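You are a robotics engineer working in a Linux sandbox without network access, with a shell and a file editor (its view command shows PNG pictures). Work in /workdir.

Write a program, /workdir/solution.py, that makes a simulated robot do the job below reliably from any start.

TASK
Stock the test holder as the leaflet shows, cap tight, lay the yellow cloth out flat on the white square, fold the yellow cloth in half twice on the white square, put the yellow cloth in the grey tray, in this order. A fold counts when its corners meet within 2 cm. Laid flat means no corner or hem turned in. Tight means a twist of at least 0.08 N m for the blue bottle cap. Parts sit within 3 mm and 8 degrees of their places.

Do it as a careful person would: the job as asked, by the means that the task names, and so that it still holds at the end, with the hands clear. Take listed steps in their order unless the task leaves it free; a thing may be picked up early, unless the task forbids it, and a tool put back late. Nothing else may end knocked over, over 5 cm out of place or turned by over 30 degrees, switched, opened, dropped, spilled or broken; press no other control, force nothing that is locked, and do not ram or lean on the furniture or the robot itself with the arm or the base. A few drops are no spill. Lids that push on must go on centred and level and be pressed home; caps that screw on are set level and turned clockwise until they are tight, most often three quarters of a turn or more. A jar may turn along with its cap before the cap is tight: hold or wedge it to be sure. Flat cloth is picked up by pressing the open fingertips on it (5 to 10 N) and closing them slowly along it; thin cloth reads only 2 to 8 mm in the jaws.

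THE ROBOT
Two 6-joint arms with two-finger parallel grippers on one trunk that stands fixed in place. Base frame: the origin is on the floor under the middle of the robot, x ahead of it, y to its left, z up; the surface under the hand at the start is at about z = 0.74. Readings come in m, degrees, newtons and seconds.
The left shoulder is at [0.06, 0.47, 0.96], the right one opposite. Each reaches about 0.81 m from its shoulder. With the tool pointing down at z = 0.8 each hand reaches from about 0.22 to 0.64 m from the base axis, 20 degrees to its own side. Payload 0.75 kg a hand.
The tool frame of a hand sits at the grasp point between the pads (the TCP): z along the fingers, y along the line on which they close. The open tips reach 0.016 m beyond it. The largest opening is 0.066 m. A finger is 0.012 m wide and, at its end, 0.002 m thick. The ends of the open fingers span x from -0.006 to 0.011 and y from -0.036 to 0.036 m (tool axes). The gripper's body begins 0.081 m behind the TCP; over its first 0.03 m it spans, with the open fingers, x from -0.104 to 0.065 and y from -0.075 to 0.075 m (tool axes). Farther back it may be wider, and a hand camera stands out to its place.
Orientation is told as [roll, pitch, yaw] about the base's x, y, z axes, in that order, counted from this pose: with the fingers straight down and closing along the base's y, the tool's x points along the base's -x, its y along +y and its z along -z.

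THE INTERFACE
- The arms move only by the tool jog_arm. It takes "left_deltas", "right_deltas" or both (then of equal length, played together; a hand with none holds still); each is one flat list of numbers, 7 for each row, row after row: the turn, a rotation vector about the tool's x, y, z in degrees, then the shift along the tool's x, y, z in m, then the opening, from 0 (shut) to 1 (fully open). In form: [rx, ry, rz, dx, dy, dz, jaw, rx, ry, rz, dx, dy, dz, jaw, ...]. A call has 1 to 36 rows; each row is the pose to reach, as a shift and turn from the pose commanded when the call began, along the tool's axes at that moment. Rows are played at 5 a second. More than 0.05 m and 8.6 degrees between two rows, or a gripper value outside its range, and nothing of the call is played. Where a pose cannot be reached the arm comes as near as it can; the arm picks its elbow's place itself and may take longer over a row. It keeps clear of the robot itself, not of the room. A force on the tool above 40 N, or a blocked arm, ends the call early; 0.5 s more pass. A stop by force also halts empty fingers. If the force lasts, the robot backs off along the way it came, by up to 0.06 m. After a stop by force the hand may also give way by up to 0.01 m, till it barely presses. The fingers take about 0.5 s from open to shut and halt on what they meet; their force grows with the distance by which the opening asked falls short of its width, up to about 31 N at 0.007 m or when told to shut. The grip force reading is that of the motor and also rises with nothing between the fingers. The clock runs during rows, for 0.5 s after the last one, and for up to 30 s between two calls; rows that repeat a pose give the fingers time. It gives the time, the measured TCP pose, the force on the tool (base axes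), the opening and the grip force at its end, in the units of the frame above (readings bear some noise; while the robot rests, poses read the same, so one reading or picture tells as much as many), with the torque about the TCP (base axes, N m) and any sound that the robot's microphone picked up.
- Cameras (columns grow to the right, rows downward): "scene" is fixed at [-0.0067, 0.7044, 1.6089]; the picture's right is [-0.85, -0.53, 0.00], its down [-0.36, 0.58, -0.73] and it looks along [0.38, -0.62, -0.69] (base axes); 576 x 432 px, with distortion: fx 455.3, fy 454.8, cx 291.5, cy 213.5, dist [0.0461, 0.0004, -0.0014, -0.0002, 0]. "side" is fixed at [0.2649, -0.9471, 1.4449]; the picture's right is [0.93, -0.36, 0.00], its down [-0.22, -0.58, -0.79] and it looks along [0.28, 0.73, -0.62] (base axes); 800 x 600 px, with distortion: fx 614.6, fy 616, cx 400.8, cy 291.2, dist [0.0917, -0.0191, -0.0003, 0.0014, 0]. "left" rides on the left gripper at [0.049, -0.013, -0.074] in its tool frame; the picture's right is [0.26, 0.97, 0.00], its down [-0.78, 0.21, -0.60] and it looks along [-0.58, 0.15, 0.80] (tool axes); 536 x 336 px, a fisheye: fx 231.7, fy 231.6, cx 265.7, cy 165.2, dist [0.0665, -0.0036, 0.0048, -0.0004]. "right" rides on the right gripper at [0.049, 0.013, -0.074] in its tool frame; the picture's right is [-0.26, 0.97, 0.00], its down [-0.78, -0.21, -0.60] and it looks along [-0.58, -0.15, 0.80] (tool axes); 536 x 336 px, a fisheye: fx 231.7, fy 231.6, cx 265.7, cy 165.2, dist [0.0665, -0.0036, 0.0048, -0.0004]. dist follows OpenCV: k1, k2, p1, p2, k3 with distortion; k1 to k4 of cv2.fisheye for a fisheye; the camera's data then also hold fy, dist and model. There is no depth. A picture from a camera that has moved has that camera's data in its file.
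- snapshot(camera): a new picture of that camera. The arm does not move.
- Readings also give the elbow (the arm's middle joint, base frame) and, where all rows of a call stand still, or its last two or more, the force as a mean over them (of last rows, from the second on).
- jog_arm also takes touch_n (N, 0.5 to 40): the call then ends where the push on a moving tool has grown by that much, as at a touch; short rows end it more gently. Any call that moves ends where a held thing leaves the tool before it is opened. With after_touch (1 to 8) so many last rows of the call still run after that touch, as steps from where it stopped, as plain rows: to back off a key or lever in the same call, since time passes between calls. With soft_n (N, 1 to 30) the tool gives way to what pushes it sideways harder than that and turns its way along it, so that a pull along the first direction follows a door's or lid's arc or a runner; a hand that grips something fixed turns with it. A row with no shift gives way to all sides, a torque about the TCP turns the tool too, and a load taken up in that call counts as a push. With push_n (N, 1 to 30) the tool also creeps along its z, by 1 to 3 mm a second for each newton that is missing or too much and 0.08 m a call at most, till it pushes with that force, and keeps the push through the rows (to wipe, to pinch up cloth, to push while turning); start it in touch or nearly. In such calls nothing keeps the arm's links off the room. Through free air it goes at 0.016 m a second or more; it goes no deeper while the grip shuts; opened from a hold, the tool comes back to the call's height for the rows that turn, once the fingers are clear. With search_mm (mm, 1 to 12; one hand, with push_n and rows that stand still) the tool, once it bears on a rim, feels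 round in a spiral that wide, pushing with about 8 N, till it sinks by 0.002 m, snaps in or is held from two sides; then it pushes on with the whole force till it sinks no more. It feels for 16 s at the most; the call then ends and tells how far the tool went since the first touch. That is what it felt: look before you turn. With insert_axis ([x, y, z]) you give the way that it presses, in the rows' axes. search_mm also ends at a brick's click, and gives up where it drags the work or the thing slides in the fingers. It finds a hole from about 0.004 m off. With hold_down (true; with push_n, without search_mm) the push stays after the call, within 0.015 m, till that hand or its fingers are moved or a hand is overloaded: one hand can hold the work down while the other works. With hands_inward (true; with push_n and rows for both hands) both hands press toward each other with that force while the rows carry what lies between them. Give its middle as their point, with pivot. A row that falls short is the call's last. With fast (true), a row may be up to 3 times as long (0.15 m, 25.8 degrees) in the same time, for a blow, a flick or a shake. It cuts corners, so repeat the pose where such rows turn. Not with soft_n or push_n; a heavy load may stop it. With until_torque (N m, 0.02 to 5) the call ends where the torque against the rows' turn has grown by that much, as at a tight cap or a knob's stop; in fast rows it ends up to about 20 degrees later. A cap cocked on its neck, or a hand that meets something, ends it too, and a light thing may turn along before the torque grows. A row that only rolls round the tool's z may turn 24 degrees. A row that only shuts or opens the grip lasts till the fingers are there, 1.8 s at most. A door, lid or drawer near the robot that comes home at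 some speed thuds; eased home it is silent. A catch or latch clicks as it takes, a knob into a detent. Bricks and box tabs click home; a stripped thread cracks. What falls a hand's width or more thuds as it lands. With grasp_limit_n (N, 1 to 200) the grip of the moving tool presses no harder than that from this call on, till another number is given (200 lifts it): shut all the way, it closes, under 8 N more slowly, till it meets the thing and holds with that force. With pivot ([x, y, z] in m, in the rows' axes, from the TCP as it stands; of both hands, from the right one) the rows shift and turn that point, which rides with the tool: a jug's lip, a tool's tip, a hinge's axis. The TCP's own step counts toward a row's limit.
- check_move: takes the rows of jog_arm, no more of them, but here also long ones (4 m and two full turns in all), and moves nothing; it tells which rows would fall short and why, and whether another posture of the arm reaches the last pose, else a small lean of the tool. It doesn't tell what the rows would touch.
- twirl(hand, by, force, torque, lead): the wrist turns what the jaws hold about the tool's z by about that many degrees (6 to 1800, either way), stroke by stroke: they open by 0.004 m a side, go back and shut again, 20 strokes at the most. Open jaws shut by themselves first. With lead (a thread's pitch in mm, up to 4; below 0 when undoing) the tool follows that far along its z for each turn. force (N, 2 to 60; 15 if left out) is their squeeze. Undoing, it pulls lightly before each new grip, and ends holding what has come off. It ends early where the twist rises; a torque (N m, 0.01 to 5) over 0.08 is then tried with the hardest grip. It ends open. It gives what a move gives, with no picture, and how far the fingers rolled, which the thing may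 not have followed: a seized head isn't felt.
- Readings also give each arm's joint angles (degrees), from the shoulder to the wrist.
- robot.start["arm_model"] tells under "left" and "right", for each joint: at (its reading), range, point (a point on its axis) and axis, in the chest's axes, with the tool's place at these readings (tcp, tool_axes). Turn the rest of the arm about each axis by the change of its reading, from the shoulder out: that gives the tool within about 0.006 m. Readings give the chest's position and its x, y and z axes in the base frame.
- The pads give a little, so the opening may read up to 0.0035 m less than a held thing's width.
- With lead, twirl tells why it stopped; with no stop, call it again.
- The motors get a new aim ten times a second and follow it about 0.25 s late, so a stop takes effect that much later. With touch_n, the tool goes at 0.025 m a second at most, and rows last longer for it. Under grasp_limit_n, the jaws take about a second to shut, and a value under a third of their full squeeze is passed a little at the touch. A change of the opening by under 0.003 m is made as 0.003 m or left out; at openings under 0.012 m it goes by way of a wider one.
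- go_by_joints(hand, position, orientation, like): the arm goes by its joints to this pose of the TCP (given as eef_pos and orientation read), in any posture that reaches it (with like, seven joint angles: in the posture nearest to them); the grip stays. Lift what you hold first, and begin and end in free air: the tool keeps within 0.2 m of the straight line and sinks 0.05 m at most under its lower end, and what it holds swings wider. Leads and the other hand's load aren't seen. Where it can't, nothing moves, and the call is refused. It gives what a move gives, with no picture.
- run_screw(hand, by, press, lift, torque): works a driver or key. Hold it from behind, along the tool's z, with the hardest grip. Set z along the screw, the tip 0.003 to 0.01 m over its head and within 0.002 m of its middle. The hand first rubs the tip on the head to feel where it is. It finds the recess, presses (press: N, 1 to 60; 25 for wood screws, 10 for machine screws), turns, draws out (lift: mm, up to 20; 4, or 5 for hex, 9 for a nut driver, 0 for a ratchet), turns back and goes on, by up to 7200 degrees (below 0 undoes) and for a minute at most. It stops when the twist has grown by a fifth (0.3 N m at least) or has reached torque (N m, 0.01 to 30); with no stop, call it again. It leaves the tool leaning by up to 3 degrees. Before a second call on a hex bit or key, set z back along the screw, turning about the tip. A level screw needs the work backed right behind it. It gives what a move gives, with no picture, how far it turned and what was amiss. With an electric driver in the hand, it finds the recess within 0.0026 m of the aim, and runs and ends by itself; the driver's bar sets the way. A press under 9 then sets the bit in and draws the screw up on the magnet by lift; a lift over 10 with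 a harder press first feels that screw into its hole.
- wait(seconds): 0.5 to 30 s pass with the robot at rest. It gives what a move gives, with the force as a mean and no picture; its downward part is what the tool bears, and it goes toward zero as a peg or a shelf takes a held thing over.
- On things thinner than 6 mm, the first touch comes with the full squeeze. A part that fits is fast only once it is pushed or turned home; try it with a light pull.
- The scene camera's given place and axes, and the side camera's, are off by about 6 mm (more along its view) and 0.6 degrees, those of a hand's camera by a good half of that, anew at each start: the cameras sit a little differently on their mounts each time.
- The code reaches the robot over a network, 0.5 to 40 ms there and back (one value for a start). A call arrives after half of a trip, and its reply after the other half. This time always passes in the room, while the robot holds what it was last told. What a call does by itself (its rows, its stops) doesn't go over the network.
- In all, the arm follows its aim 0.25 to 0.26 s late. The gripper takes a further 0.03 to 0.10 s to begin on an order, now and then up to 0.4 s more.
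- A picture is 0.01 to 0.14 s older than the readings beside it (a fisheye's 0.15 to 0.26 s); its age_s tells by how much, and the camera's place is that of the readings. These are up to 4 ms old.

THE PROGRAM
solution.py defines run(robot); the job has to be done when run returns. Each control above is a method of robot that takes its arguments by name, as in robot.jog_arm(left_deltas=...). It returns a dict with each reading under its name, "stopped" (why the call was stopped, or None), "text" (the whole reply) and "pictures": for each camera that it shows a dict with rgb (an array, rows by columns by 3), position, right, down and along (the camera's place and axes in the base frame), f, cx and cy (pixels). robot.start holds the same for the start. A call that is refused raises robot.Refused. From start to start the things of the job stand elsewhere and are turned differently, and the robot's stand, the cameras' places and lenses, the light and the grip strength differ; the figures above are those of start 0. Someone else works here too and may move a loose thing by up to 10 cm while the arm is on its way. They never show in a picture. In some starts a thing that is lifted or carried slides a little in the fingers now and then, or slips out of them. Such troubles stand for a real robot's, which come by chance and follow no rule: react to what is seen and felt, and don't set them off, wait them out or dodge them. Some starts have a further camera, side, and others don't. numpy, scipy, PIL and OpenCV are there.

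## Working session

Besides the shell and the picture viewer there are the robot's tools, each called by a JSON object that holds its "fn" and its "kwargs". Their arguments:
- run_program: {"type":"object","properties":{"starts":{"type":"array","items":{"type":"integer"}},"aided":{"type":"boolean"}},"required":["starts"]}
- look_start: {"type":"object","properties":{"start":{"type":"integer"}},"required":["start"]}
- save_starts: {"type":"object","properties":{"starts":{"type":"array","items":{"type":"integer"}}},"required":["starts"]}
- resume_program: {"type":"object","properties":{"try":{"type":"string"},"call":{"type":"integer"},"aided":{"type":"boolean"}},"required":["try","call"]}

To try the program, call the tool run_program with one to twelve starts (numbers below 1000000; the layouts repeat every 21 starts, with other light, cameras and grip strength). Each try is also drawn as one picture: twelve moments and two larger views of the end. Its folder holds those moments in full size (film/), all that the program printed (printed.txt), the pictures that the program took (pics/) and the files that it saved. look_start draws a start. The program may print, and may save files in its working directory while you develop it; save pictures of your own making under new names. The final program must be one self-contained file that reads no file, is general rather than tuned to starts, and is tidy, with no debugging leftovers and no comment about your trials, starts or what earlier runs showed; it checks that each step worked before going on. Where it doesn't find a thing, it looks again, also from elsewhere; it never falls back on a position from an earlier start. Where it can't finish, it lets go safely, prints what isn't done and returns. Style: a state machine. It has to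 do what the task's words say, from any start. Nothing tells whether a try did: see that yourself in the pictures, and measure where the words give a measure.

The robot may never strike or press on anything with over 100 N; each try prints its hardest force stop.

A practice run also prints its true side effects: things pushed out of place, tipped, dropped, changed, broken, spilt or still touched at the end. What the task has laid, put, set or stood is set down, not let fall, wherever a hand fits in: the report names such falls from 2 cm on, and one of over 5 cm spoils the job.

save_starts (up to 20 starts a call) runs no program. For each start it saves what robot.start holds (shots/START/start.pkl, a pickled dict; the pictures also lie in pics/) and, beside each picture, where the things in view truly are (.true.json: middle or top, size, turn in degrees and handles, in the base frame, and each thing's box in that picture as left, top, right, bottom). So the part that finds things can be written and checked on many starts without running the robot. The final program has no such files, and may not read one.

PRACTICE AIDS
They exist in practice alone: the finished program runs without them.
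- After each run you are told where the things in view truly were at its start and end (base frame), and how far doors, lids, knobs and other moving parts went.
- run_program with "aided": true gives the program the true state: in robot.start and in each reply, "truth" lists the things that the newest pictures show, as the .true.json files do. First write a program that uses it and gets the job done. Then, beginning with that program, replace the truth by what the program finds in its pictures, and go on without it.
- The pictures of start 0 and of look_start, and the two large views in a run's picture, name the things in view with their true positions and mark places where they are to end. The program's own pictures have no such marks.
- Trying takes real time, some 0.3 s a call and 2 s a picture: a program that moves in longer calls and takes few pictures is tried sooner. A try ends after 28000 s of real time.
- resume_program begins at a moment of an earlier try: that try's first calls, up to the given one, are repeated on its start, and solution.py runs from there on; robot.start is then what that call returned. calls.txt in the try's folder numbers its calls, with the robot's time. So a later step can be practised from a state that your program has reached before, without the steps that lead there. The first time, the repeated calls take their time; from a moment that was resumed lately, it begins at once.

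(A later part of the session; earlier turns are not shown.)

View /workdir/view/b.png

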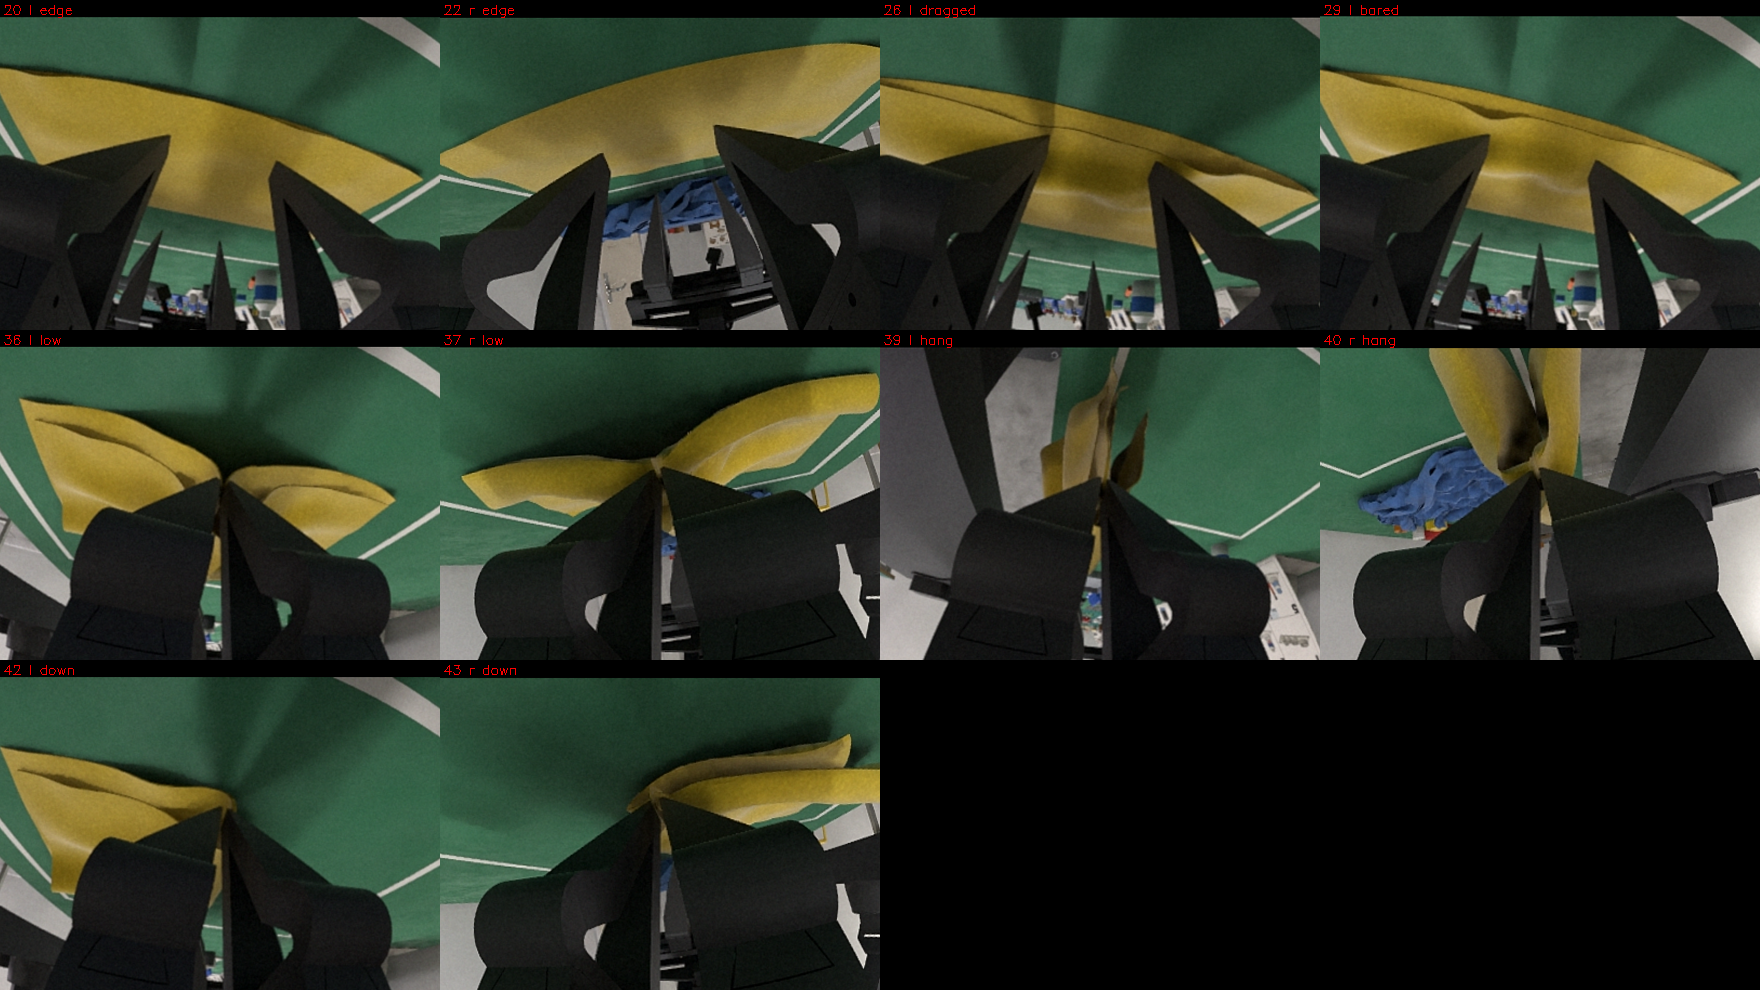

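```bash
cd /workdir; cat src/i_cloth.py
```

```text
# ---------------------------------------------------------------- seeing the cloth

CLOTH_GRID = Grid([0.18, -0.72], [0.76, 0.54], 0.002)
CLOTH_SIDE = 0.25


def flat(heading):
    return toward(heading)[:2]


class Tip:
    """A pointed place of the cloth's outline, and how much it differs from a corner that lies flat."""

    def __init__(self, point, inward, oddness):
        self.point, self.inward, self.oddness = point, inward, oddness


class Outline:
    """The cloth as seen from above."""

    def __init__(self, views, z):
        grid = CLOTH_GRID
        yellow, seen = np.ones(grid.shape, np.float32), np.zeros(grid.shape, bool)
        for view in views:
            sees, rgb = grid.look(view, z)
            yellow[sees] = np.minimum(yellow[sees], likeness("cloth", rgb))
            seen |= sees
        patches, count = ndimage.label(ndimage.binary_opening((yellow > 0.5) & seen, np.ones((3, 3))))
        sizes = np.bincount(patches.ravel())[1:]
        if not count or sizes.max() * grid.cell ** 2 < 0.003:
            raise Moved("the cloth is not to be seen")
        self.mask = ndimage.binary_fill_holes(ndimage.binary_closing(patches == 1 + sizes.argmax(), iterations=2))
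        self.whole = seen[ndimage.binary_dilation(self.mask, iterations=2)].mean() > 0.998
        self.measure()

    def measure(self):
        grid = CLOTH_GRID
        self.share, self.centre = self.mask.sum() * (grid.cell / CLOTH_SIDE) ** 2, grid.xy[self.mask].mean(0)
        self.inside = (ndimage.distance_transform_edt(self.mask) - ndimage.distance_transform_edt(~self.mask)) * grid.cell
        border = max(cv2.findContours(self.mask.astype(np.uint8), cv2.RETR_EXTERNAL, cv2.CHAIN_APPROX_NONE)[0], key=len)
        self.border = border[:, 0] * grid.cell + grid.low
        self.box = cv2.boxPoints(cv2.minAreaRect(self.border.astype(np.float32))).astype(float)
        self.sides = norm(self.box[1:3] - self.box[:2]) + grid.cell
        self.gaps = norm(self.box[:, None] - self.border).min(1)
        self.tips = self.find_tips()

    def depth_at(self, X):
        return CLOTH_GRID.read(self.inside + 1, X) - 1

    def reach(self, point, heading):
        """How far the cloth goes on from a point."""
        steps = np.arange(0.0, 0.4, 0.001)
        return steps[np.argmax(self.depth_at(point + steps[:, None] * flat(heading)) < 0)]

    def axis_near(self, heading):
        """The heading along a side of the cloth that comes nearest to a given one."""
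        return heading + wrap(4 * (heading_of(self.box[1] - self.box[0]) - heading)) / 4

    def widths(self, heading):
        """The cloth's length along a heading, near its one side, in the middle and near its other side."""
        spots = [self.centre + flat(heading + side) * max(self.reach(self.centre, heading + side) - 0.025, 0) * abs(side) / 90
                 for side in (90, 0, -90)]
        return np.array([self.reach(spot, heading) + self.reach(spot, heading + 180) for spot in spots])

    def corner(self, heading):
        return self.border[np.argmax(self.border @ flat(heading))]

    def lies_flat(self, lenient):
        """Whether four whole hems show, skewed or not. If lenient, the very tip of a corner may stand up."""
        corners = np.array([self.corner(self.axis_near(0) + turn) for turn in (45, 135, 225, 315)])
        hems, depths = norm(corners - np.roll(corners, 1, 0)), self.depth_at(np.linspace(corners, np.roll(corners, 1, 0), 30)[2:-2])
        shortest, bulge = (0.2325, 0.017) if lenient else (0.239, 0.0125)
        return self.share > 1.0 and hems.min() > shortest and -0.015 < depths.min() and depths.max() < bulge

    def folds(self, lenient):
        """How many times the cloth is neatly folded in half: 0 if it lies flat, None if it is in disorder."""
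        widths = np.array([self.widths(self.axis_near(0) + turn) for turn in (0, 90)])
        halved = widths.mean(1) < 0.75 * CLOTH_SIDE
        if not halved.any():
            return 0 if self.lies_flat(lenient) else None
        least, most = np.where(halved, 0.113, 0.238), np.where(halved, 0.141 if halved.all() else 0.137, 0.27)
        return int(halved.sum()) if np.all((least < widths.min(1)) & (widths.max(1) < most)) and self.gaps.max() < 0.017 else None

    def midway(self, point, heading):
        """The middle of the cloth on a line through a point."""
        return point + flat(heading) * (self.reach(point, heading) - self.reach(point, heading + 180)) / 2

    def find_tips(self):
        lengths = np.r_[0, np.cumsum(norm(np.diff(self.border, axis=0)))]
        border = np.stack([np.interp(np.arange(0, lengths[-1], 0.002), lengths, column) for column in self.border.T], 1)
        smooth, angles = ndimage.gaussian_filter1d(border, 1.0, axis=0, mode="wrap"), []
        for reach in (26, 13):
            back, ahead = (unit(np.roll(smooth, k, 0) - smooth) for k in (reach, -reach))
            inward = unit(back + ahead)
            angles.append(np.where(self.depth_at(smooth + 0.008 * inward) > 0.002,
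                                   np.degrees(np.arccos(np.clip(np.sum(back * ahead, 1), -1, 1))), 180))
        sharpest = (angles[1] == ndimage.minimum_filter1d(angles[1], 25, mode="wrap")) & (angles[1] < 150)
        return [Tip(border[k], inward[k], (abs(angles[0][k] - 93) + abs(angles[1][k] - 96)) / 40) for k in np.flatnonzero(sharpest)]

    def spot_near(self, point, closing, opening):
        """The place nearest to a point where both fingertips, closing along a heading, come down on cloth."""
        spots = CLOTH_GRID.xy[self.mask]
        spots = spots[norm(spots - point) < 0.08]
        half = flat(closing) * opening / 2
        good = np.minimum(self.depth_at(spots + half), self.depth_at(spots - half)) > 0.009
        return spots[good][np.argmin(norm(spots[good] - point))] if good.any() else None

    def hems(self, tried):
        """Pairs of tips that may be the ends of one hem, with a cost for each, the likeliest first.
        Tips at the places that have been tried count as less likely."""
        pairs = []
        for first, second in itertools.combinations(self.tips, 2):
            span = second.point - first.point
            across = (self.border - first.point) @ unit([-span[1], span[0]])
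            beyond = min(across.max(), -across.min())
            length = (norm(span) - CLOTH_SIDE) / (0.02 if norm(span) > CLOTH_SIDE else 0.1 - 0.08 * self.share)
            again = sum(norm(tip.point - xy) < 0.06 for tip in (first, second) for xy in tried) * (0.3 + 0.9 * ramp(self.share, 0.9, 0.7))
            if norm(span) > 0.12:
                pairs.append((min(first.oddness, 2) + min(second.oddness, 2) + abs(length) + beyond / 0.02 + again, first, second))
        return sorted(pairs, key=lambda pair: pair[0])


# ---------------------------------------------------------------- handling the cloth

class Pinch:
    """Where a hand takes the cloth; its fingers close across the heading. `inward` leads to more of the cloth."""

    def __init__(self, hands, arm, spot, heading, inward, least_lean=-40):
        self.hands, self.arm, self.spot, self.heading, self.least_lean = hands, arm, spot, heading, least_lean
        self.inward = at_height(unit(inward), 0.0)
        self.cost, self.pose = hands.pose(arm, hands.point(spot), heading, True, least_lean)
        if self.pose and hands.place.clearance([self.pose], hands.OPENING, cloth=False)[0] < 0.004:
            self.cost, self.pose = np.inf, None

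    def move_to_edge(self, inset):
        """Look at the edge of the cloth from just above, and move the pinch so that it lies that far inside."""
        view, steps, edges = self.hands.place.look(self.arm), np.arange(-0.025, 0.012, 0.0005), []
        for aside in np.linspace(-0.012, 0.012, 5):
            X = self.hands.point(self.spot, 0.001) + steps[:, None] * self.inward + aside * np.cross(UP, self.inward)
            pixels = view.pixels(X)
            seen = view.sees(X, pixels)
            first = np.argmax(seen & (likeness("cloth", view.colours(pixels)) > 0.5))
            edges += [steps[first]] * bool(first > 1 and seen[first - 2])
        note("edge", np.array(edges) * 1e3)
        shift = self.inward * np.clip(np.median(edges) + inset if edges else 0.0, -0.01, 0.01)
        self.spot, self.pose = self.spot + shift[:2], (self.pose[0] + shift, self.pose[1])


class EdgePinch:
    """Takes all layers at a folded edge. One fingertip holds them down, while the other, a little lower, scrapes
    over the bench from outside and pushes them up into a ridge."""

    OUTSIDE, INSIDE, DROP, MOST_TILT, PUSH, DRAG = 0.004, 0.036, 0.0016, 14.0, 6.5, 2.5
    least_lean = -40

    def __init__(self, hands, arm, edge, inward, side):
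        self.hands, self.arm, self.spot, self.inward = hands, arm, edge + flat(inward) * self.INSIDE, toward(inward)
        self.heading, self.sense, self.middle = inward + side, -np.sign(side), hands.point(self.spot, self.DROP / 2)
        self.span = self.OUTSIDE + self.INSIDE
        self.cost, self.shut = hands.pose(arm, self.middle, self.heading, True, tilt=self.tilt_at(0.0))
        self.pose = self.shut and self.pose_at(self.span)
        if self.pose and (arm.joints_for(*self.pose, margin=1.0) is None
                          or hands.place.clearance([self.pose], self.span, cloth=False)[0] < 0.004):
            self.cost, self.pose = np.inf, None

    def tilt_at(self, opening):
        return self.sense * min(np.degrees(np.arctan2(self.DROP, opening + 0.002)), self.MOST_TILT)

    def pose_at(self, opening):
        (p, R), T = self.shut, rotation(toward(self.heading) * np.radians(self.tilt_at(opening) - self.tilt_at(0.0)))
        return self.middle + T @ (p - self.middle) - self.inward * opening / 2, T @ R

    def push_at(self, opening, force):
        return self.arm.command_to_push(self.arm.joints_for(*self.pose_at(opening), margin=-9.0), force)

    def take(self):
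        hands, arm = self.hands, self.arm
        hands.hover({arm: self.pose}, self.span)
        hands.shift({arm: self.pose}, UP * 0.006, step=0.015)
        play({arm: [self.push_at(self.span, -UP * self.PUSH)]})
        while True:
            openings = np.r_[np.linspace(arm.opening, 0.0, 2 + int(arm.opening / 0.004))[1:], 0.0]
            if play({arm: [self.push_at(opening, self.inward * self.DRAG - UP * self.PUSH) for opening in openings]}, 0.0):
                break
            arm.check_stop()
            arm.jaw = arm.opening / arm.MAX_OPENING
        arm.grip(0.0, rows=2)
        note("shut", (hands.tip(arm) - hands.point(self.spot)) * 1e3, arm.opening, arm.squeeze)


class Hands:
    """Handles cloth, with one hand or with both side by side."""

    OPENING, PUSH, THINNEST, SINGLE = 0.046, 4.0, 0.001, 0.0027
    TIP, TIP_WIDTH = np.array([0.004, 0.0, 0.016]), 0.0085

    def __init__(self, place):
        self.place = place

    def point(self, xy, height=0.0):
        return at_height(xy, self.place.bench + height)

    def pose(self, arm, tip, heading, level, least_lean=-40, tilt=0.0):
        """The cost and the pose that bring the fingertips to a point, closing across a heading. If `level`, the
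        hand leans toward that heading, so that the line between them has no other tilt than the given one."""
        best, way = (np.inf, None), heading if level else arm.heading_to(tip)
        steepest = 55 + 29 * ramp(tip[2] - self.place.bench, 0.03, 0.12)
        for lean in np.arange(steepest, least_lean if level else max(least_lean, 0), -2):
            R = tool_axes(way, lean, heading - way)
            if max(R[2, 0], abs(R[2, 1])) > np.sin(np.radians(steepest - 14)) and steepest < 70:
                continue
            R = rotation(toward(heading) * np.radians(tilt)) @ R
            p = tip - R @ self.TIP + UP * (abs(R[2, 0]) * self.TIP_WIDTH / 2 + self.floor(arm))
            q = arm.joints_for(p, R)
            cost = np.inf if q is None else arm.strain(q) + (lean / 45) ** 2 + 0.2 - 0.9 * R[:, 2] @ toward(arm.heading_to(tip))
            if cost < best[0]:
                best = cost, (p, R)
        return best

    @staticmethod
    def floor(arm):
        """How much higher than reckoned a hand meets the bench, going by its last pinches of a single layer."""
        return np.median(arm.touches[-3:]) if arm.touches else 0.0

    def tip(self, arm):
        p, R = arm.pose
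        return p + R @ self.TIP

    def pinches(self, arm, outline, point, heading):
        """The ways to pinch the cloth near a point, the best first; it is best with the given heading."""
        ways = []
        for change in (0, 22, -22, 45, -45, 68, -68, 90):
            spot = outline.spot_near(point, heading + change + 90, self.OPENING)
            for flip in (0, 180) if spot is not None else ():
                ways.append(Pinch(self, arm, spot, heading + change + flip, spot - point))
                ways[-1].cost += abs(change) / 25 + (norm(spot - point) - self.OPENING / 2 - 0.01) / 0.02
        return sorted((pinch for pinch in ways if pinch.pose), key=lambda pinch: pinch.cost)

    def approach(self, poses, opening):
        """Take each hand to a pose, whichever has to go first."""
        for attempt in range(4):
            try:
                for arm in list(poses)[::(-1) ** attempt]:
                    self.place.travel(arm, poses[arm], opening=opening)
                return
            except Blocked:
                if attempt == 3:
                    raise
                if attempt > 0:
                    self.place.park_both()

    def hover(self, poses, opening):
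        """Take the hands over their poses; a hand that has none keeps away."""
        if len(poses) == 1:
            self.place.park(self.place.other(*poses))
        self.approach({arm: (p + UP * 0.06, R) for arm, (p, R) in poses.items()}, opening)

    def lead(self, ways, **options):
        """Lead the hands through their poses, and on to the last even if the cloth slips."""
        while not move(ways, **options):
            for arm in ways:
                arm.check_stop()
            arm, way = next(iter(ways.items()))
            nearest = int(np.argmin([norm(p - arm.pose[0]) for p, _ in way]))
            note("lead stopped", arm.stopped, [(a.opening, a.squeeze) for a in ways])
            ways = {arm: way[nearest:] for arm, way in ways.items()}

    def shift(self, poses, vector, **options):
        self.lead({arm: [(p + vector, R)] for arm, (p, R) in poses.items()}, **options)

    def nip(self, poses, opening):
        """Press the open fingertips on the cloth, close them slowly along it and lift them a little."""
        self.shift(poses, UP * 0.003, step=0.015)
        pushes = {arm: [arm.command_to_push(arm.joints_for(*pose, margin=-9.0), -UP * self.PUSH)] for arm, pose in poses.items()}
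        play(pushes)
        while not play({arm: push * (1 + int(max(arm.opening for arm in poses) / 0.004)) for arm, push in pushes.items()}, 0.0):
            for arm in poses:
< truncated lines 281-534 >
...istance_to(end)))
        for heading in arm.heading_to((spot + end) / 2) + np.array([0, 30, -30]):
            yield cls(hands, [Pinch(hands, arm, spot, heading, spot - end)], end, *outcome)

    @classmethod
    def by_far_hem(cls, hands, outline, aim):
        """Both hands draw the cloth away from the robot, which unrolls a near hem that is turned under."""
        ahead = outline.axis_near(0)
        corners = [outline.corner(ahead + side) for side in (45, -45)]
        spots = [corner - flat(ahead + side) * cls.INSIDE for corner, side in zip(corners, (45, -45))]
        here, turn = np.mean(spots, 0), wrap(90 - heading_of(corners[0] - corners[1]))
        behind = np.array([cls.HALF_DIAGONAL - cls.INSIDE, 0.0]) / np.sqrt(2)

        def courses():
            for run, share in itertools.product((0.075, 0.06, 0.045), (1.0, 0.5, 0.0)):
                end = np.array([here[0] + run, here[1] + np.clip(aim[1] - here[1], -0.4 * run, 0.4 * run) * share])
                pinches = [Pinch(hands, arm, spot, arm.heading_to(spot + (end - here) / 2), here - end) for arm, spot in zip(hands.place.arms, spots)]
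                yield cls(hands, pinches, end, turn, end - behind)

        return cls.best(courses(), "draw the cloth out", 1)

    @classmethod
    def options(cls, tip, outward, aim, least):
        """The slides by a corner, each with a cost for what it leaves to be done. The cloth swings in as a trailer does."""
        spot = tip.point - flat(outward) * cls.INSIDE
        for swerve, run in itertools.product(np.arange(-24, 25, 4), np.arange(least, 0.2, 0.005)):
            turn = swerve - 2 * np.degrees(np.arctan(np.tan(np.radians(swerve / 2)) * np.exp(-run / cls.TRAIL)))
            end, diagonals = spot + run * flat(outward + swerve), np.array([flat(outward + turn + side) for side in (0, 90)])
            middle = end - diagonals[0] * (cls.HALF_DIAGONAL - cls.INSIDE)
            short, long = np.sort(np.abs(diagonals @ (aim - middle)))
            cost = short / 0.01 + 3 * ramp(long, 0.003, 0.025) + (long + run) / 0.1 + abs(wrap(4 * (outward + turn - 45))) / 12
            yield cost + abs(swerve) / 20, spot, end, turn, middle, middle + cls.HALF_DIAGONAL * np.vstack([diagonals, -diagonals])

    @classmethod
    def by_corner(cls, hands, outline, aim, lies_flat):
        """Bring the open cloth toward an aim; if it is not flat yet, far enough to pull its hems out."""
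        place, options = hands.place, []
        for tip in (tip for tip in outline.tips if tip.oddness < 0.8):
            outward = outline.axis_near(heading_of(-tip.inward) - 45) + 45
            options += [(cost + 2 * tip.oddness * (not lies_flat), *rest) for cost, *rest in cls.options(tip, outward, aim, 0.015 if lies_flat else 0.07)]

        def courses():
            for _, spot, end, turn, middle, corners in sorted(options, key=lambda option: option[0]):
                hems = hands.point(np.linspace(corners, np.roll(corners, 1, 0), 8), 0.008)
                if (any(max(arm.distance_to(spot), arm.distance_to(end)) < 0.72 for arm in place.arms)
                        and place.room_at(hems, cloth=False).min() > 0 and place.square.own(hems)[..., 0].min() > -Square.HALF - 0.04):
                    yield from cls.between(hands, spot, end, turn, middle)

        return cls.best(itertools.islice(courses(), 90), "slide the cloth", 1)

    def run(self):
        hands, inward = self.hands, self.pinches[0].inward
        poses, goals = {pinch.arm: pinch.pose for pinch in self.pinches}, self.poses_at((self.end, 0.0, 1.0), self.width * 1.03)
        hands.hover(poses, 0.004)
        hands.shift(poses, UP * 0.003, step=0.015)
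        play({arm: [arm.command_to_push(arm.joints_for(*pose, margin=-9.0), -UP * self.PUSH)] for arm, pose in poses.items()})
        note("pressed", *[(hands.tip(pinch.arm) - hands.point(pinch.spot)) * 1e3 for pinch in self.pinches])
        aims = dict(goals)
        for _ in range(4):
            hands.shift(aims, 0.0, step=0.01, force=-UP * self.PUSH - inward * self.DRAG)
            shorts = {arm: at_height((p - arm.pose[0])[:2], 0.0) for arm, (p, _) in goals.items()}
            note("short", *[short * 1e3 for short in shorts.values()])
            if max(-short @ inward for short in shorts.values()) < 0.003 * len(poses):
                break
            aims = {arm: (p + shorts[arm], R) for arm, (p, R) in aims.items()}
        hands.lead(self.ways([(self.end, 0.02, 1.0), (self.end, 0.06, 1.0)], self.width * 1.03)[0], step=0.025)


class Spreading:
    """Chooses the steps that lead to a flat cloth on the square. It is opened up at a home where both hands reach
    it well, and slid from there to its aim."""

    def __init__(self, hands):
        self.hands, self.tried = hands, []
        self.steps = self.slides = 0
        self.was_flat = self.just_laid = False
        square = hands.place.square.origin[:2]
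        for share in np.linspace(0, 1, 5):
            self.aim = square - [0.02 * share, 0.006 + 0.016 * share]
            if hands.pose(hands.place.arms[1], hands.point(self.aim - [0.0, 0.1]), 90, True)[1]:
                break
        self.home = np.array([min(square[0] + 0.015, 0.45), min(self.aim[1] - 0.06, 0.04)])

    @property
    def lenient(self):
        """A corner's tip that keeps standing up after many steps, or that a slide has raised, is let be."""
        return self.steps > 6 or self.was_flat

    def slide(self, outline, lies_flat):
        if outline.share > 0.8 and abs(outline.axis_near(0)) < 25 and self.slides < (6 if lies_flat else 1):
            with contextlib.suppress(NoWay):
                return Slide.by_corner(self.hands, outline, self.aim, lies_flat)

    def pull(self, outline):
        if self.just_laid and outline.share > 0.72 and abs(outline.axis_near(0)) < 20:
            with contextlib.suppress(NoWay):
                return Slide.by_far_hem(self.hands, outline, self.aim)

    def lay(self, outline):
        """The likeliest way to lay the cloth out by one of its hems; toward the robot is better than away from it."""
        best = np.inf, None
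        for cost, *tips in outline.hems(self.tried)[:5] if norm(outline.centre - self.home) < 0.13 or outline.share > 0.6 else ():
            if cost > min(best[0] - 1, 7):
                break
            with contextlib.suppress(Failed):
                lay = Lay.plan(self.hands, outline, tips, self.home)
                best = min(best, (cost + 0.4 * lay.cost + 1.8 * lay.away * ramp(outline.share, 0.4, 0.7), lay), key=lambda option: option[0])
        return best[1]

    def fetch(self, outline):
        """A way to bring the cloth home: it is lifted off the tray, or drawn over the bench."""
        middle = self.home if norm(outline.centre - self.home) > 0.05 else self.home + [0.0, 0.08]
        if np.abs(self.hands.place.tray.own(self.hands.point(outline.centre))[:2]).max() < Tray.HALF + 0.03:
            return Lift.plan(self.hands, outline, middle)
        return Tow.plan(self.hands, outline, middle, self.tried)

    def step(self, outline):
        """Do the next step. Gives where the cloth should then be."""
        lies_flat = outline.lies_flat(self.lenient)
        course = lies_flat and self.slide(outline, True) or self.pull(outline) or self.lay(outline)
        if not course or isinstance(course, Lay) and course.away:
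            course = self.slide(outline, lies_flat) or course or self.fetch(outline)
        note(course=course)
        self.slides = self.slides + 1 if isinstance(course, Slide) else 0
        self.steps, self.was_flat = self.steps + 1, lies_flat and self.slides > 0
        self.just_laid = isinstance(course, Lay) and not course.away
        self.tried += [pinch.spot for pinch in course.pinches]
        course.run()
        self.tried = [self.hands.tip(pinch.arm)[:2] for pinch in course.pinches]
        return course.middle


class Fold(Course):
    """Lifts the cloth along its middle, so that its halves hang together, and lays them down along a heading."""

    INSET, HANG, LEDGE = 0.007, CLOTH_SIDE / 2 - Hands.OPENING / 2, 0.008

    def __init__(self, hands, pinches, turn, heading, edge, spare):
        super().__init__(hands, pinches, turn)
        self.way = flat(heading)
        self.end, self.middle = edge - self.way * hands.OPENING / 2, edge - self.way * CLOTH_SIDE / 4
        start, shares = self.end - self.way * (self.HANG + spare), np.linspace(0, 1, 2 + int(abs(turn) / 20))
        self.rise = [(self.here, 0.03, 0.0)] + [(self.here + (start - self.here) * share, self.HANG + 0.045, share) for share in shares]
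        self.fall = [(start + self.way * 0.005, self.HANG + 0.025, 1.0), (self.end - self.way * 0.02, 0.024, 1.0), (self.end, 0.01, 1.0)]
        self.leave = [(self.end + self.way * ahead, height, 1.0) for ahead, height in ((0.01, 0.01), (0.024, 0.01), (0.024, 0.06))]
        self.rate(self.rise + self.fall + self.leave)

    def is_level(self, pinch, height, share):
        """Hands that are close together lean apart all the way; one that draws the cloth toward its shoulder may lean that way."""
        return self.width < 0.18 or height < 0.035 and (share == 0 or self.way @ flat(pinch.arm.heading_to(self.end)) > -0.6)

    @classmethod
    def pairs(cls, hands, outline, shift, least_leans):
        """The ways to pinch both ends of the line across the middle of the cloth, the best first."""
        along, choices = outline.axis_near(0), []
        for arm, side, least_lean in zip(hands.place.arms, (along + 90, along - 90), least_leans):
            spot = outline.midway(outline.centre + flat(side) * (outline.reach(outline.centre, side) - 0.025), along) + flat(along) * shift
            spot = spot + flat(side) * (outline.reach(spot, side) - cls.INSET - 0.003)
            choices.append([Pinch(hands, arm, spot, side + change + flip, -flat(side), least_lean)
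                            for change in (0, 8, -8, 16, -16) for flip in (180, 0)[:1 + (least_lean < 0)]])
            for pinch in choices[-1]:
                pinch.cost += abs(wrap(2 * (pinch.heading - side))) / 24
        return sorted(itertools.product(*choices), key=lambda pair: pair[0].cost + pair[1].cost)

    @classmethod
    def first(cls, hands, outline):
        """The cloth is turned in the air, so that the fold comes to lie on the right, where the second fold can be reached.
        Its lower half is left longer by a ledge, at which the fingers get under both halves."""
        x, y = hands.place.square.origin[:2]
        pairs, turn = cls.pairs(hands, outline, -cls.LEDGE / 2, (-40, 32))[:4], -90 - outline.axis_near(0)
        ideal = np.clip(0.05, y - Square.HALF + 0.008, y)
        return cls.best((cls(hands, pair, turn, -90, np.array([min(x - 0.005, 0.465), ideal - over]), spare)
                         for over, spare in ((0.0, 0.06), (-0.012, 0.06), (-0.022, 0.06), (0.0, 0.04), (0.01, 0.04), (0.01, 0.025), (0.02, 0.025), (0.03, 0.02))
                         for pair in pairs), "fold the cloth", 1)

    @classmethod
    def second(cls, hands, outline):
        """The fold comes to lie away from the robot."""
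        x = hands.place.square.origin[0]
        pairs = [pair for leans in ((24, 44), (18, 50), (30, 38)) for pair in cls.pairs(hands, outline, 0.0, leans)[:3]]
        return cls.best((cls(hands, pair, -outline.axis_near(0), 0, np.array([x + ahead, outline.centre[1]]), spare)
                         for ahead, spare in ((0.03, 0.06), (0.015, 0.05), (0.0, 0.04), (-0.015, 0.03)) for pair in pairs), "fold the cloth again", 1)

    def run(self):
        hands = self.hands
        hands.hover({pinch.arm: pinch.pose for pinch in self.pinches}, hands.OPENING)
        hands.shift({pinch.arm: pinch.pose for pinch in self.pinches}, UP * 0.025)
        for pinch in self.pinches:
            pinch.move_to_edge(self.INSET)
        hands.grasp(self.pinches, retry=False)
        width = norm(self.pinches[0].spot - self.pinches[1].spot) + 0.004
        self.follow(self.rise, width, 0.02, rest=3)
        self.follow(self.fall, width, 0.018)
        hands.lead(self.ways(self.leave[:1], width)[0], opening=0.02)
        hands.lead(self.ways(self.leave[1:], width)[0], step=0.012)


class Stow(Course):
    """Draws the folded cloth into the tray by the corner where its layers are joined. It swings in as a trailer
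    does, and enters along the tray's diagonal."""

    INSET, ALL_LAYERS, TRAIL = 0.012, 0.0035, 0.1

    def __init__(self, hands, pinch, outward, heading):
        super().__init__(hands, [pinch], wrap(heading - outward))
        self.middle = hands.place.tray.origin[:2]
        end = self.middle + flat(heading) * 0.06
        guides = [self.here, self.here + flat(outward - 35) * 0.16, end - flat(heading - 8) * 0.22, end]
        path, facing = [sum(w * guide for w, guide in zip(((1 - t) ** 3, 3 * t * (1 - t) ** 2, 3 * t * t * (1 - t), t ** 3), guides))
                        for t in np.linspace(0, 1, 13)], outward
        self.rise, self.carry = [(self.here, 0.012, 0.0)], []
        for before, xy in zip(path, path[1:]):
            facing += wrap(heading_of(xy - before) - facing) * (1 - np.exp(-norm(xy - before) / self.TRAIL))
            self.carry.append((xy, 0.036 + 0.014 * ramp(norm(xy - end), 0.3, 0.2), (facing - outward) / self.turn))
        share, way = self.carry[-1][2], flat(heading)
        self.fall = [(end, 0.014, share)]
        self.leave = [(end + way * 0.008, 0.01, share), (end + way * 0.008, 0.07, share)]
        del self.carry[-1]
        self.rate(self.rise + self.carry + self.fall + self.leave)

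    @classmethod
    def plan(cls, hands, outline):
        arm, along = hands.place.arms[1], outline.axis_near(0)
        heading = wrap(4 * heading_of(hands.place.tray.axes[:, 0])) / 4 - 135
        spot = outline.centre + flat(along - 90) * (outline.reach(outline.centre, along - 90) - 0.025)
        edge = spot + flat(along) * outline.reach(spot, along) + flat(along - 90) * (0.025 - cls.INSET)
        pinches = sorted((EdgePinch(hands, arm, edge, along + 180 + change, side) for change in (0, -10, -20) for side in (-90, 90)),
                         key=lambda pinch: pinch.cost + angle_between(pinch.inward, -toward(along)) / 20)
        return cls.best((cls(hands, pinch, along - 45, heading) for pinch in pinches), "reach the tray", 1)

    def run(self):
        hands, pinch = self.hands, self.pinches[0]
        pinch.take()
        self.follow(self.rise, 0.0, 0.012)
        if pinch.arm.opening < self.ALL_LAYERS:
            hands.lead({pinch.arm: [(pinch.pose[0] + UP * 0.008, pinch.pose[1])]}, step=0.005, opening=pinch.span)
            hands.shift({pinch.arm: pinch.pose}, UP * 0.06)
            raise Moved("the fingers did not get all the layers")
        self.follow(self.carry, 0.0, 0.018)
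        self.follow(self.fall, 0.0, 0.012)
        hands.lead(self.ways(self.leave[:1], 0.0)[0], opening=0.03, rest=3)
        hands.lead(self.ways(self.leave[1:], 0.0)[0], step=0.015)
```

```bash
cd /workdir; cat src/j_job.py; cat exp/w0.py; cat exp/w2.py
```

```text
# ---------------------------------------------------------------- the job

class Job:
    """The state machine. Each state does one step, checks it, and gives the state that follows.

    survey -> choose_part -> pick_up -> (drag | set_down | seat | put_cap_on -> tighten_cap) -> check_part -> choose_part ...
    -> inspect_cloth -> (spread | fold | fold_again | stow) -> inspect_cloth ... -> check_holder -> finish

    A fault in any state leads to recover, and from there to a new look at the bench or at the cloth.
    """

    MOST_SURVEYS, MOST_CLOTH_LOOKS = 12, 40
    SURVEY_SHIFTS = np.array([[0.0, 0.0, 0.0], [-0.02, 0.04, 0.01], [0.01, -0.04, 0.02]])

    def __init__(self, robot):
        self.place = Workplace(robot)
        self.hands = Hands(self.place)
        self.goal = self.carry = self.spreading = self.outline = self.cloth_at = None
        self.cap_tight = self.stowed = False
        self.folds = -1
        self.surveys = self.misses = self.cloth_looks = 0

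    def run(self):
        state = self.survey
        while state:
            note(state=state)
            try:
                state = state()
            except Exception as fault:
                print(f"{state.__name__.replace('_', ' ')}: {fault}")
                note(fault=fault)
                state = self.recover

    def open_goals(self):
        return [goal for goal in self.place.goals if goal not in self.place.seated or goal.shape is CAP and not self.cap_tight]

    @property
    def stocked(self):
        return bool(self.place.goals) and not self.open_goals()

    # ---- the holder

    def survey(self):
        place = self.place
        if self.surveys == self.MOST_SURVEYS:
            return self.finish
        self.surveys += 1
        views = place.look_round(self.SURVEY_SHIFTS[(self.surveys - 1) % len(self.SURVEY_SHIFTS)])
        if not place.calibrated:
            place.calibrate(views)
        place.find_fixtures(views)
        place.take_stock(views)
        self.cap_tight &= place.goals[1] in place.seated
        self.spreading = self.spreading or Spreading(self.hands)
        if place.heap.any():
            self.cloth_at = np.median(BENCH_GRID.xy[place.heap > 0], axis=0)
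        note(survey=self)
        return self.choose_part

    def choose_part(self):
        """Plan the next carry for the first part of the leaflet that is not yet in its place."""
        place = self.place
        if self.stocked:
            return self.inspect_cloth
        self.goal = goal = self.open_goals()[0]
        if goal in place.seated:
            place.seated.remove(goal)
            place.loose.append(Body(CAP, goal.at(0.002)))
        parts = sorted((part for part in place.loose if part.shape is goal.shape), key=lambda part: norm(part.middle - goal.foot))
        for roomy, part in itertools.product((True, False), parts):
            with contextlib.suppress(Failed):
                self.carry = Carry(place, Planner(place, part, goal, roomy).next_transfer())
                note(carry=self.carry)
                return self.pick_up
        self.misses += 1
        print(f"the {goal.shape.name} is " + ("out of reach" if parts else "not to be seen"))
        return self.survey if self.misses % 2 else self.uncover

    def uncover(self):
        """Lift the cloth aside, for a part may lie under it or too near it."""
        place, outline = self.place, self.hands.find(self.cloth_spots(), 0.003)
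        spots = [self.spreading.home + [x, y] for x in (-0.07, 0.0) for y in (-0.1, -0.05, 0.0, 0.05, 0.1)]
        things = [outline.centre, place.tray.origin[:2]] + [part.middle[:2] for part in place.loose]
        self.cloth_at = max(spots, key=lambda spot: norm(np.array(things) - spot).min())
        Lift.plan(self.hands, outline, self.cloth_at).run()
        return self.survey

    def pick_up(self):
        transfer = self.carry.transfer
        self.carry.pick_up()
        self.misses = 0
        if self.carry.way_nearer() is not None:
            return self.drag
        if transfer.target is not self.goal:
            return self.set_down
        if self.goal.shape is not CAP:
            return self.seat
        return self.tighten_cap if norm(transfer.part.foot - self.goal.foot) < 0.003 else self.put_cap_on

    def drag(self):
        self.carry.drag(self.carry.way_nearer())
        return self.survey

    def set_down(self):
        self.carry.set_down()
        return self.choose_part

    def seat(self):
        self.carry.seat()
        return self.check_part

    def put_cap_on(self):
        self.carry.set_on_bottle()
        return self.tighten_cap

    def tighten_cap(self):
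        self.carry.held = None
        self.cap_tight = Capping(self.place, self.carry.arm).tighten()
        self.carry.let_go()
        return self.check_part

    def check_part(self):
        if not self.place.sits([self.place.look(self.carry.arm)], self.goal):
            raise Moved(f"the {self.goal.shape.name} is not seen in its place")
        self.place.seated.append(self.goal)
        if self.goal.shape is CAP and not self.cap_tight:
            raise Failed("the cap is not tight yet")
        return self.choose_part

    # ---- the cloth

    def cloth_spots(self):
        square, tray = self.place.square.origin[:2], self.place.tray.origin[:2]
        return [spot for spot in (self.cloth_at, (square + tray) / 2, square, tray) if spot is not None]

    def inspect_cloth(self):
        place = self.place
        if self.cloth_looks == self.MOST_CLOTH_LOOKS:
            return self.finish
        self.cloth_looks += 1
        place.heap[:] = 0.0
        self.outline = outline = self.hands.find(self.cloth_spots(), 0.003 + 0.002 * max(self.folds, 0))
        self.cloth_at = outline.centre
        note(outline=outline, job=self)
        return self.judge_cloth

    def judge_cloth(self):
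        """Each fold counts only if the stage before it was seen on the square."""
        place, folds, hems = self.place, self.outline.folds(self.spreading.lenient), self.hands.point(self.outline.border)
        on_square = np.abs(place.square.own(hems)[:, :2]).max() < Square.HALF + (0.012 if folds else 0.007)
        if folds == self.folds == 2:
            self.stowed = np.abs(place.tray.own(hems)[:, :2]).max() < Tray.HALF + 0.006
            return self.check_holder if self.stowed else self.stow
        self.stowed = False
        if folds is not None and folds <= self.folds + 1 and on_square:
            self.folds = folds
            return (self.fold, self.fold_again, self.stow)[folds]
        self.folds = -1
        return self.spread

    def spread(self):
        self.cloth_at = self.spreading.step(self.outline)
        return self.inspect_cloth

    def fold(self):
        return self.follow(lambda: Fold.first(self.hands, self.outline))

    def fold_again(self):
        return self.follow(lambda: Fold.second(self.hands, self.outline))

    def stow(self):
        self.place.find_tray()
        return self.follow(lambda: Stow.plan(self.hands, self.outline))

    def follow(self, plan):
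        """Run a course with the cloth; where there is none from how it lies, it is laid out anew."""
        try:
            course = plan()
        except NoWay as fault:
            print(fault)
            self.folds = -1
            return self.spread
        note(course=course)
        course.run()
        self.cloth_at = course.middle
        return self.inspect_cloth

    # ---- the end

    def check_holder(self):
        place = self.place
        views = place.look_at(place.holder.origin)
        place.seated = [goal for goal in place.goals if place.sits(views, goal)]
        return self.finish if self.stocked else self.survey

    def put_down(self):
        if self.carry and self.carry.held:
                self.carry.put_back()
            self.carry.held = None
        for arm in self.place.arms:
                self.place.free(arm)

    def recover(self):
        self.put_down()
        return self.inspect_cloth if self.stocked else self.survey

    def finish(self):
        self.put_down()
            self.place.park_both()
        steps = {"stock the test holder": self.place.goals and len(self.place.seated) == len(self.place.goals),
                 "tighten the cap": self.cap_tight, "lay the cloth out flat": self.folds >= 0,
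                 "fold the cloth twice": self.folds == 2, "put the cloth in the tray": self.stowed}
        left = [step for step, done in steps.items() if not done]
        print("Not done: " + ", ".join(left) if left else "The job is done.")


def run(robot):
    Job(robot).run()

# ---- watching the cloth
ST=int(re.search(r'start(\d+)',os.getcwd()).group(1)) if 'start' in os.getcwd() else 0; T0=time.time()
def minutes(): return (time.time()-T0)/60
def rel(label,arms,origin):
    rb=D.rb; t=rb.tag; rb.tag='snap '+label
    for a in arms: rb.snapshot(camera=a.hand)
    rb.tag=t; c=thing('yellow cloth')
    if not c: print('    ',label,'no truth'); return
    C=np.array(c['own_corners']); f=lambda X:str(mm([*(X[:2]-origin),X[2]-.74])).replace(' ','')
    print('    @',label,len(rb.log)+D.base,*[f'{a.opening*1e3:.1f}' for a in arms],'top',mm(c['top_z']-.74),*[f(x) for x in C],'max',mm(max(norm(x-y) for x in C for y in C)))
def after(cls,name,label,before=None):
    old=getattr(cls,name)
    def new(self,*a,**k):
        if before: before(self,*a)
        r=old(self,*a,**k); l=label(self,*a)
        if l: rel(l,[p.arm for p in self.pinches],np.mean([D.job.hands.tip(p.arm)[:2] for p in self.pinches],0))
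        return r
    setattr(cls,name,new)
D.limit=12
def snap(label,arms):
    rb=D.rb; t=rb.tag; rb.tag='snap '+label
    for a in arms: rb.snapshot(camera=a.hand)
    rb.tag=t
P=dict(start=0.011,run=0.014,push=3.0,inset=0.0095,rinset=0.005,spread=0.005); Stow.ALL_LAYERS=0.001
def bare(self,pinch):
    H,arm=self.hands,pinch.arm; poses={arm:pinch.pose}; N=pinch.inward; a=P['start']-P['inset']
    H.shift(poses,N*a+UP*0.005,step=0.015); play({arm:[arm.command_to_push(arm.joints_for(pinch.pose[0]+N*a,pinch.pose[1],margin=-9.0),-UP*P['push'])]})
    print('   pressed',mm(arm.pose[0]-pinch.pose[0]))
    H.shift(poses,N*(a+P['run']),step=0.005,force=-UP*P['push']+N*2); print('   dragged',mm(arm.pose[0]-pinch.pose[0])); rel('dragged',[arm],self.here)
    H.lead({arm:[(pinch.pose[0]+N*(a+P['run'])+UP*0.02,pinch.pose[1]),(pinch.pose[0]+UP*0.025,pinch.pose[1])]},step=0.015)
def _run(self):
    hands=self.hands; second=self.width<0.18; arms=[p.arm for p in self.pinches]
    hands.hover({p.arm:p.pose for p in self.pinches},hands.OPENING); hands.shift({p.arm:p.pose for p in self.pinches},UP*0.025)
    D.rb.tag='snap edge'
    for p,i in zip(self.pinches,(P['inset'],P['rinset'])): p.move_to_edge(i if second else self.INSET)
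    if second:
        bare(self,self.pinches[0]); D.rb.tag='snap bared'; self.pinches[0].move_to_edge(P['inset']); D.rb.tag='x'
    hands.grasp(self.pinches,retry=False); width=norm(self.pinches[0].spot-self.pinches[1].spot)+(P['spread'] if second else 0.004)
    self.follow(self.rise[:1],width,0.02); rel('low',arms,self.here)
    self.follow(self.rise[1:],width,0.02,rest=3); rel('hang',arms,self.rise[-1][0])
    self.follow(self.fall,width,0.018); rel('down',arms,self.end)
    hands.lead(self.ways(self.leave[:1],width)[0],opening=0.02); hands.lead(self.ways(self.leave[1:],width)[0],step=0.012)
Fold.run=_run
after(Stow,'follow',lambda s,st,*a:'carried' if st is s.carry else 'rise' if st is s.rise else None)
def _stop(self): print('SPREAD'); return None
_stop.__name__='spread'; Job.spread=_stop
def _check(self): print('STOWED',minutes()); return None
_check.__name__='check_holder'; Job.check_holder=_check
def _choose(self): return self.inspect_cloth
_choose.__name__='choose_part'; Job.choose_part=_choose; Job.stocked=property(lambda s:bool(s.place.goals))
```

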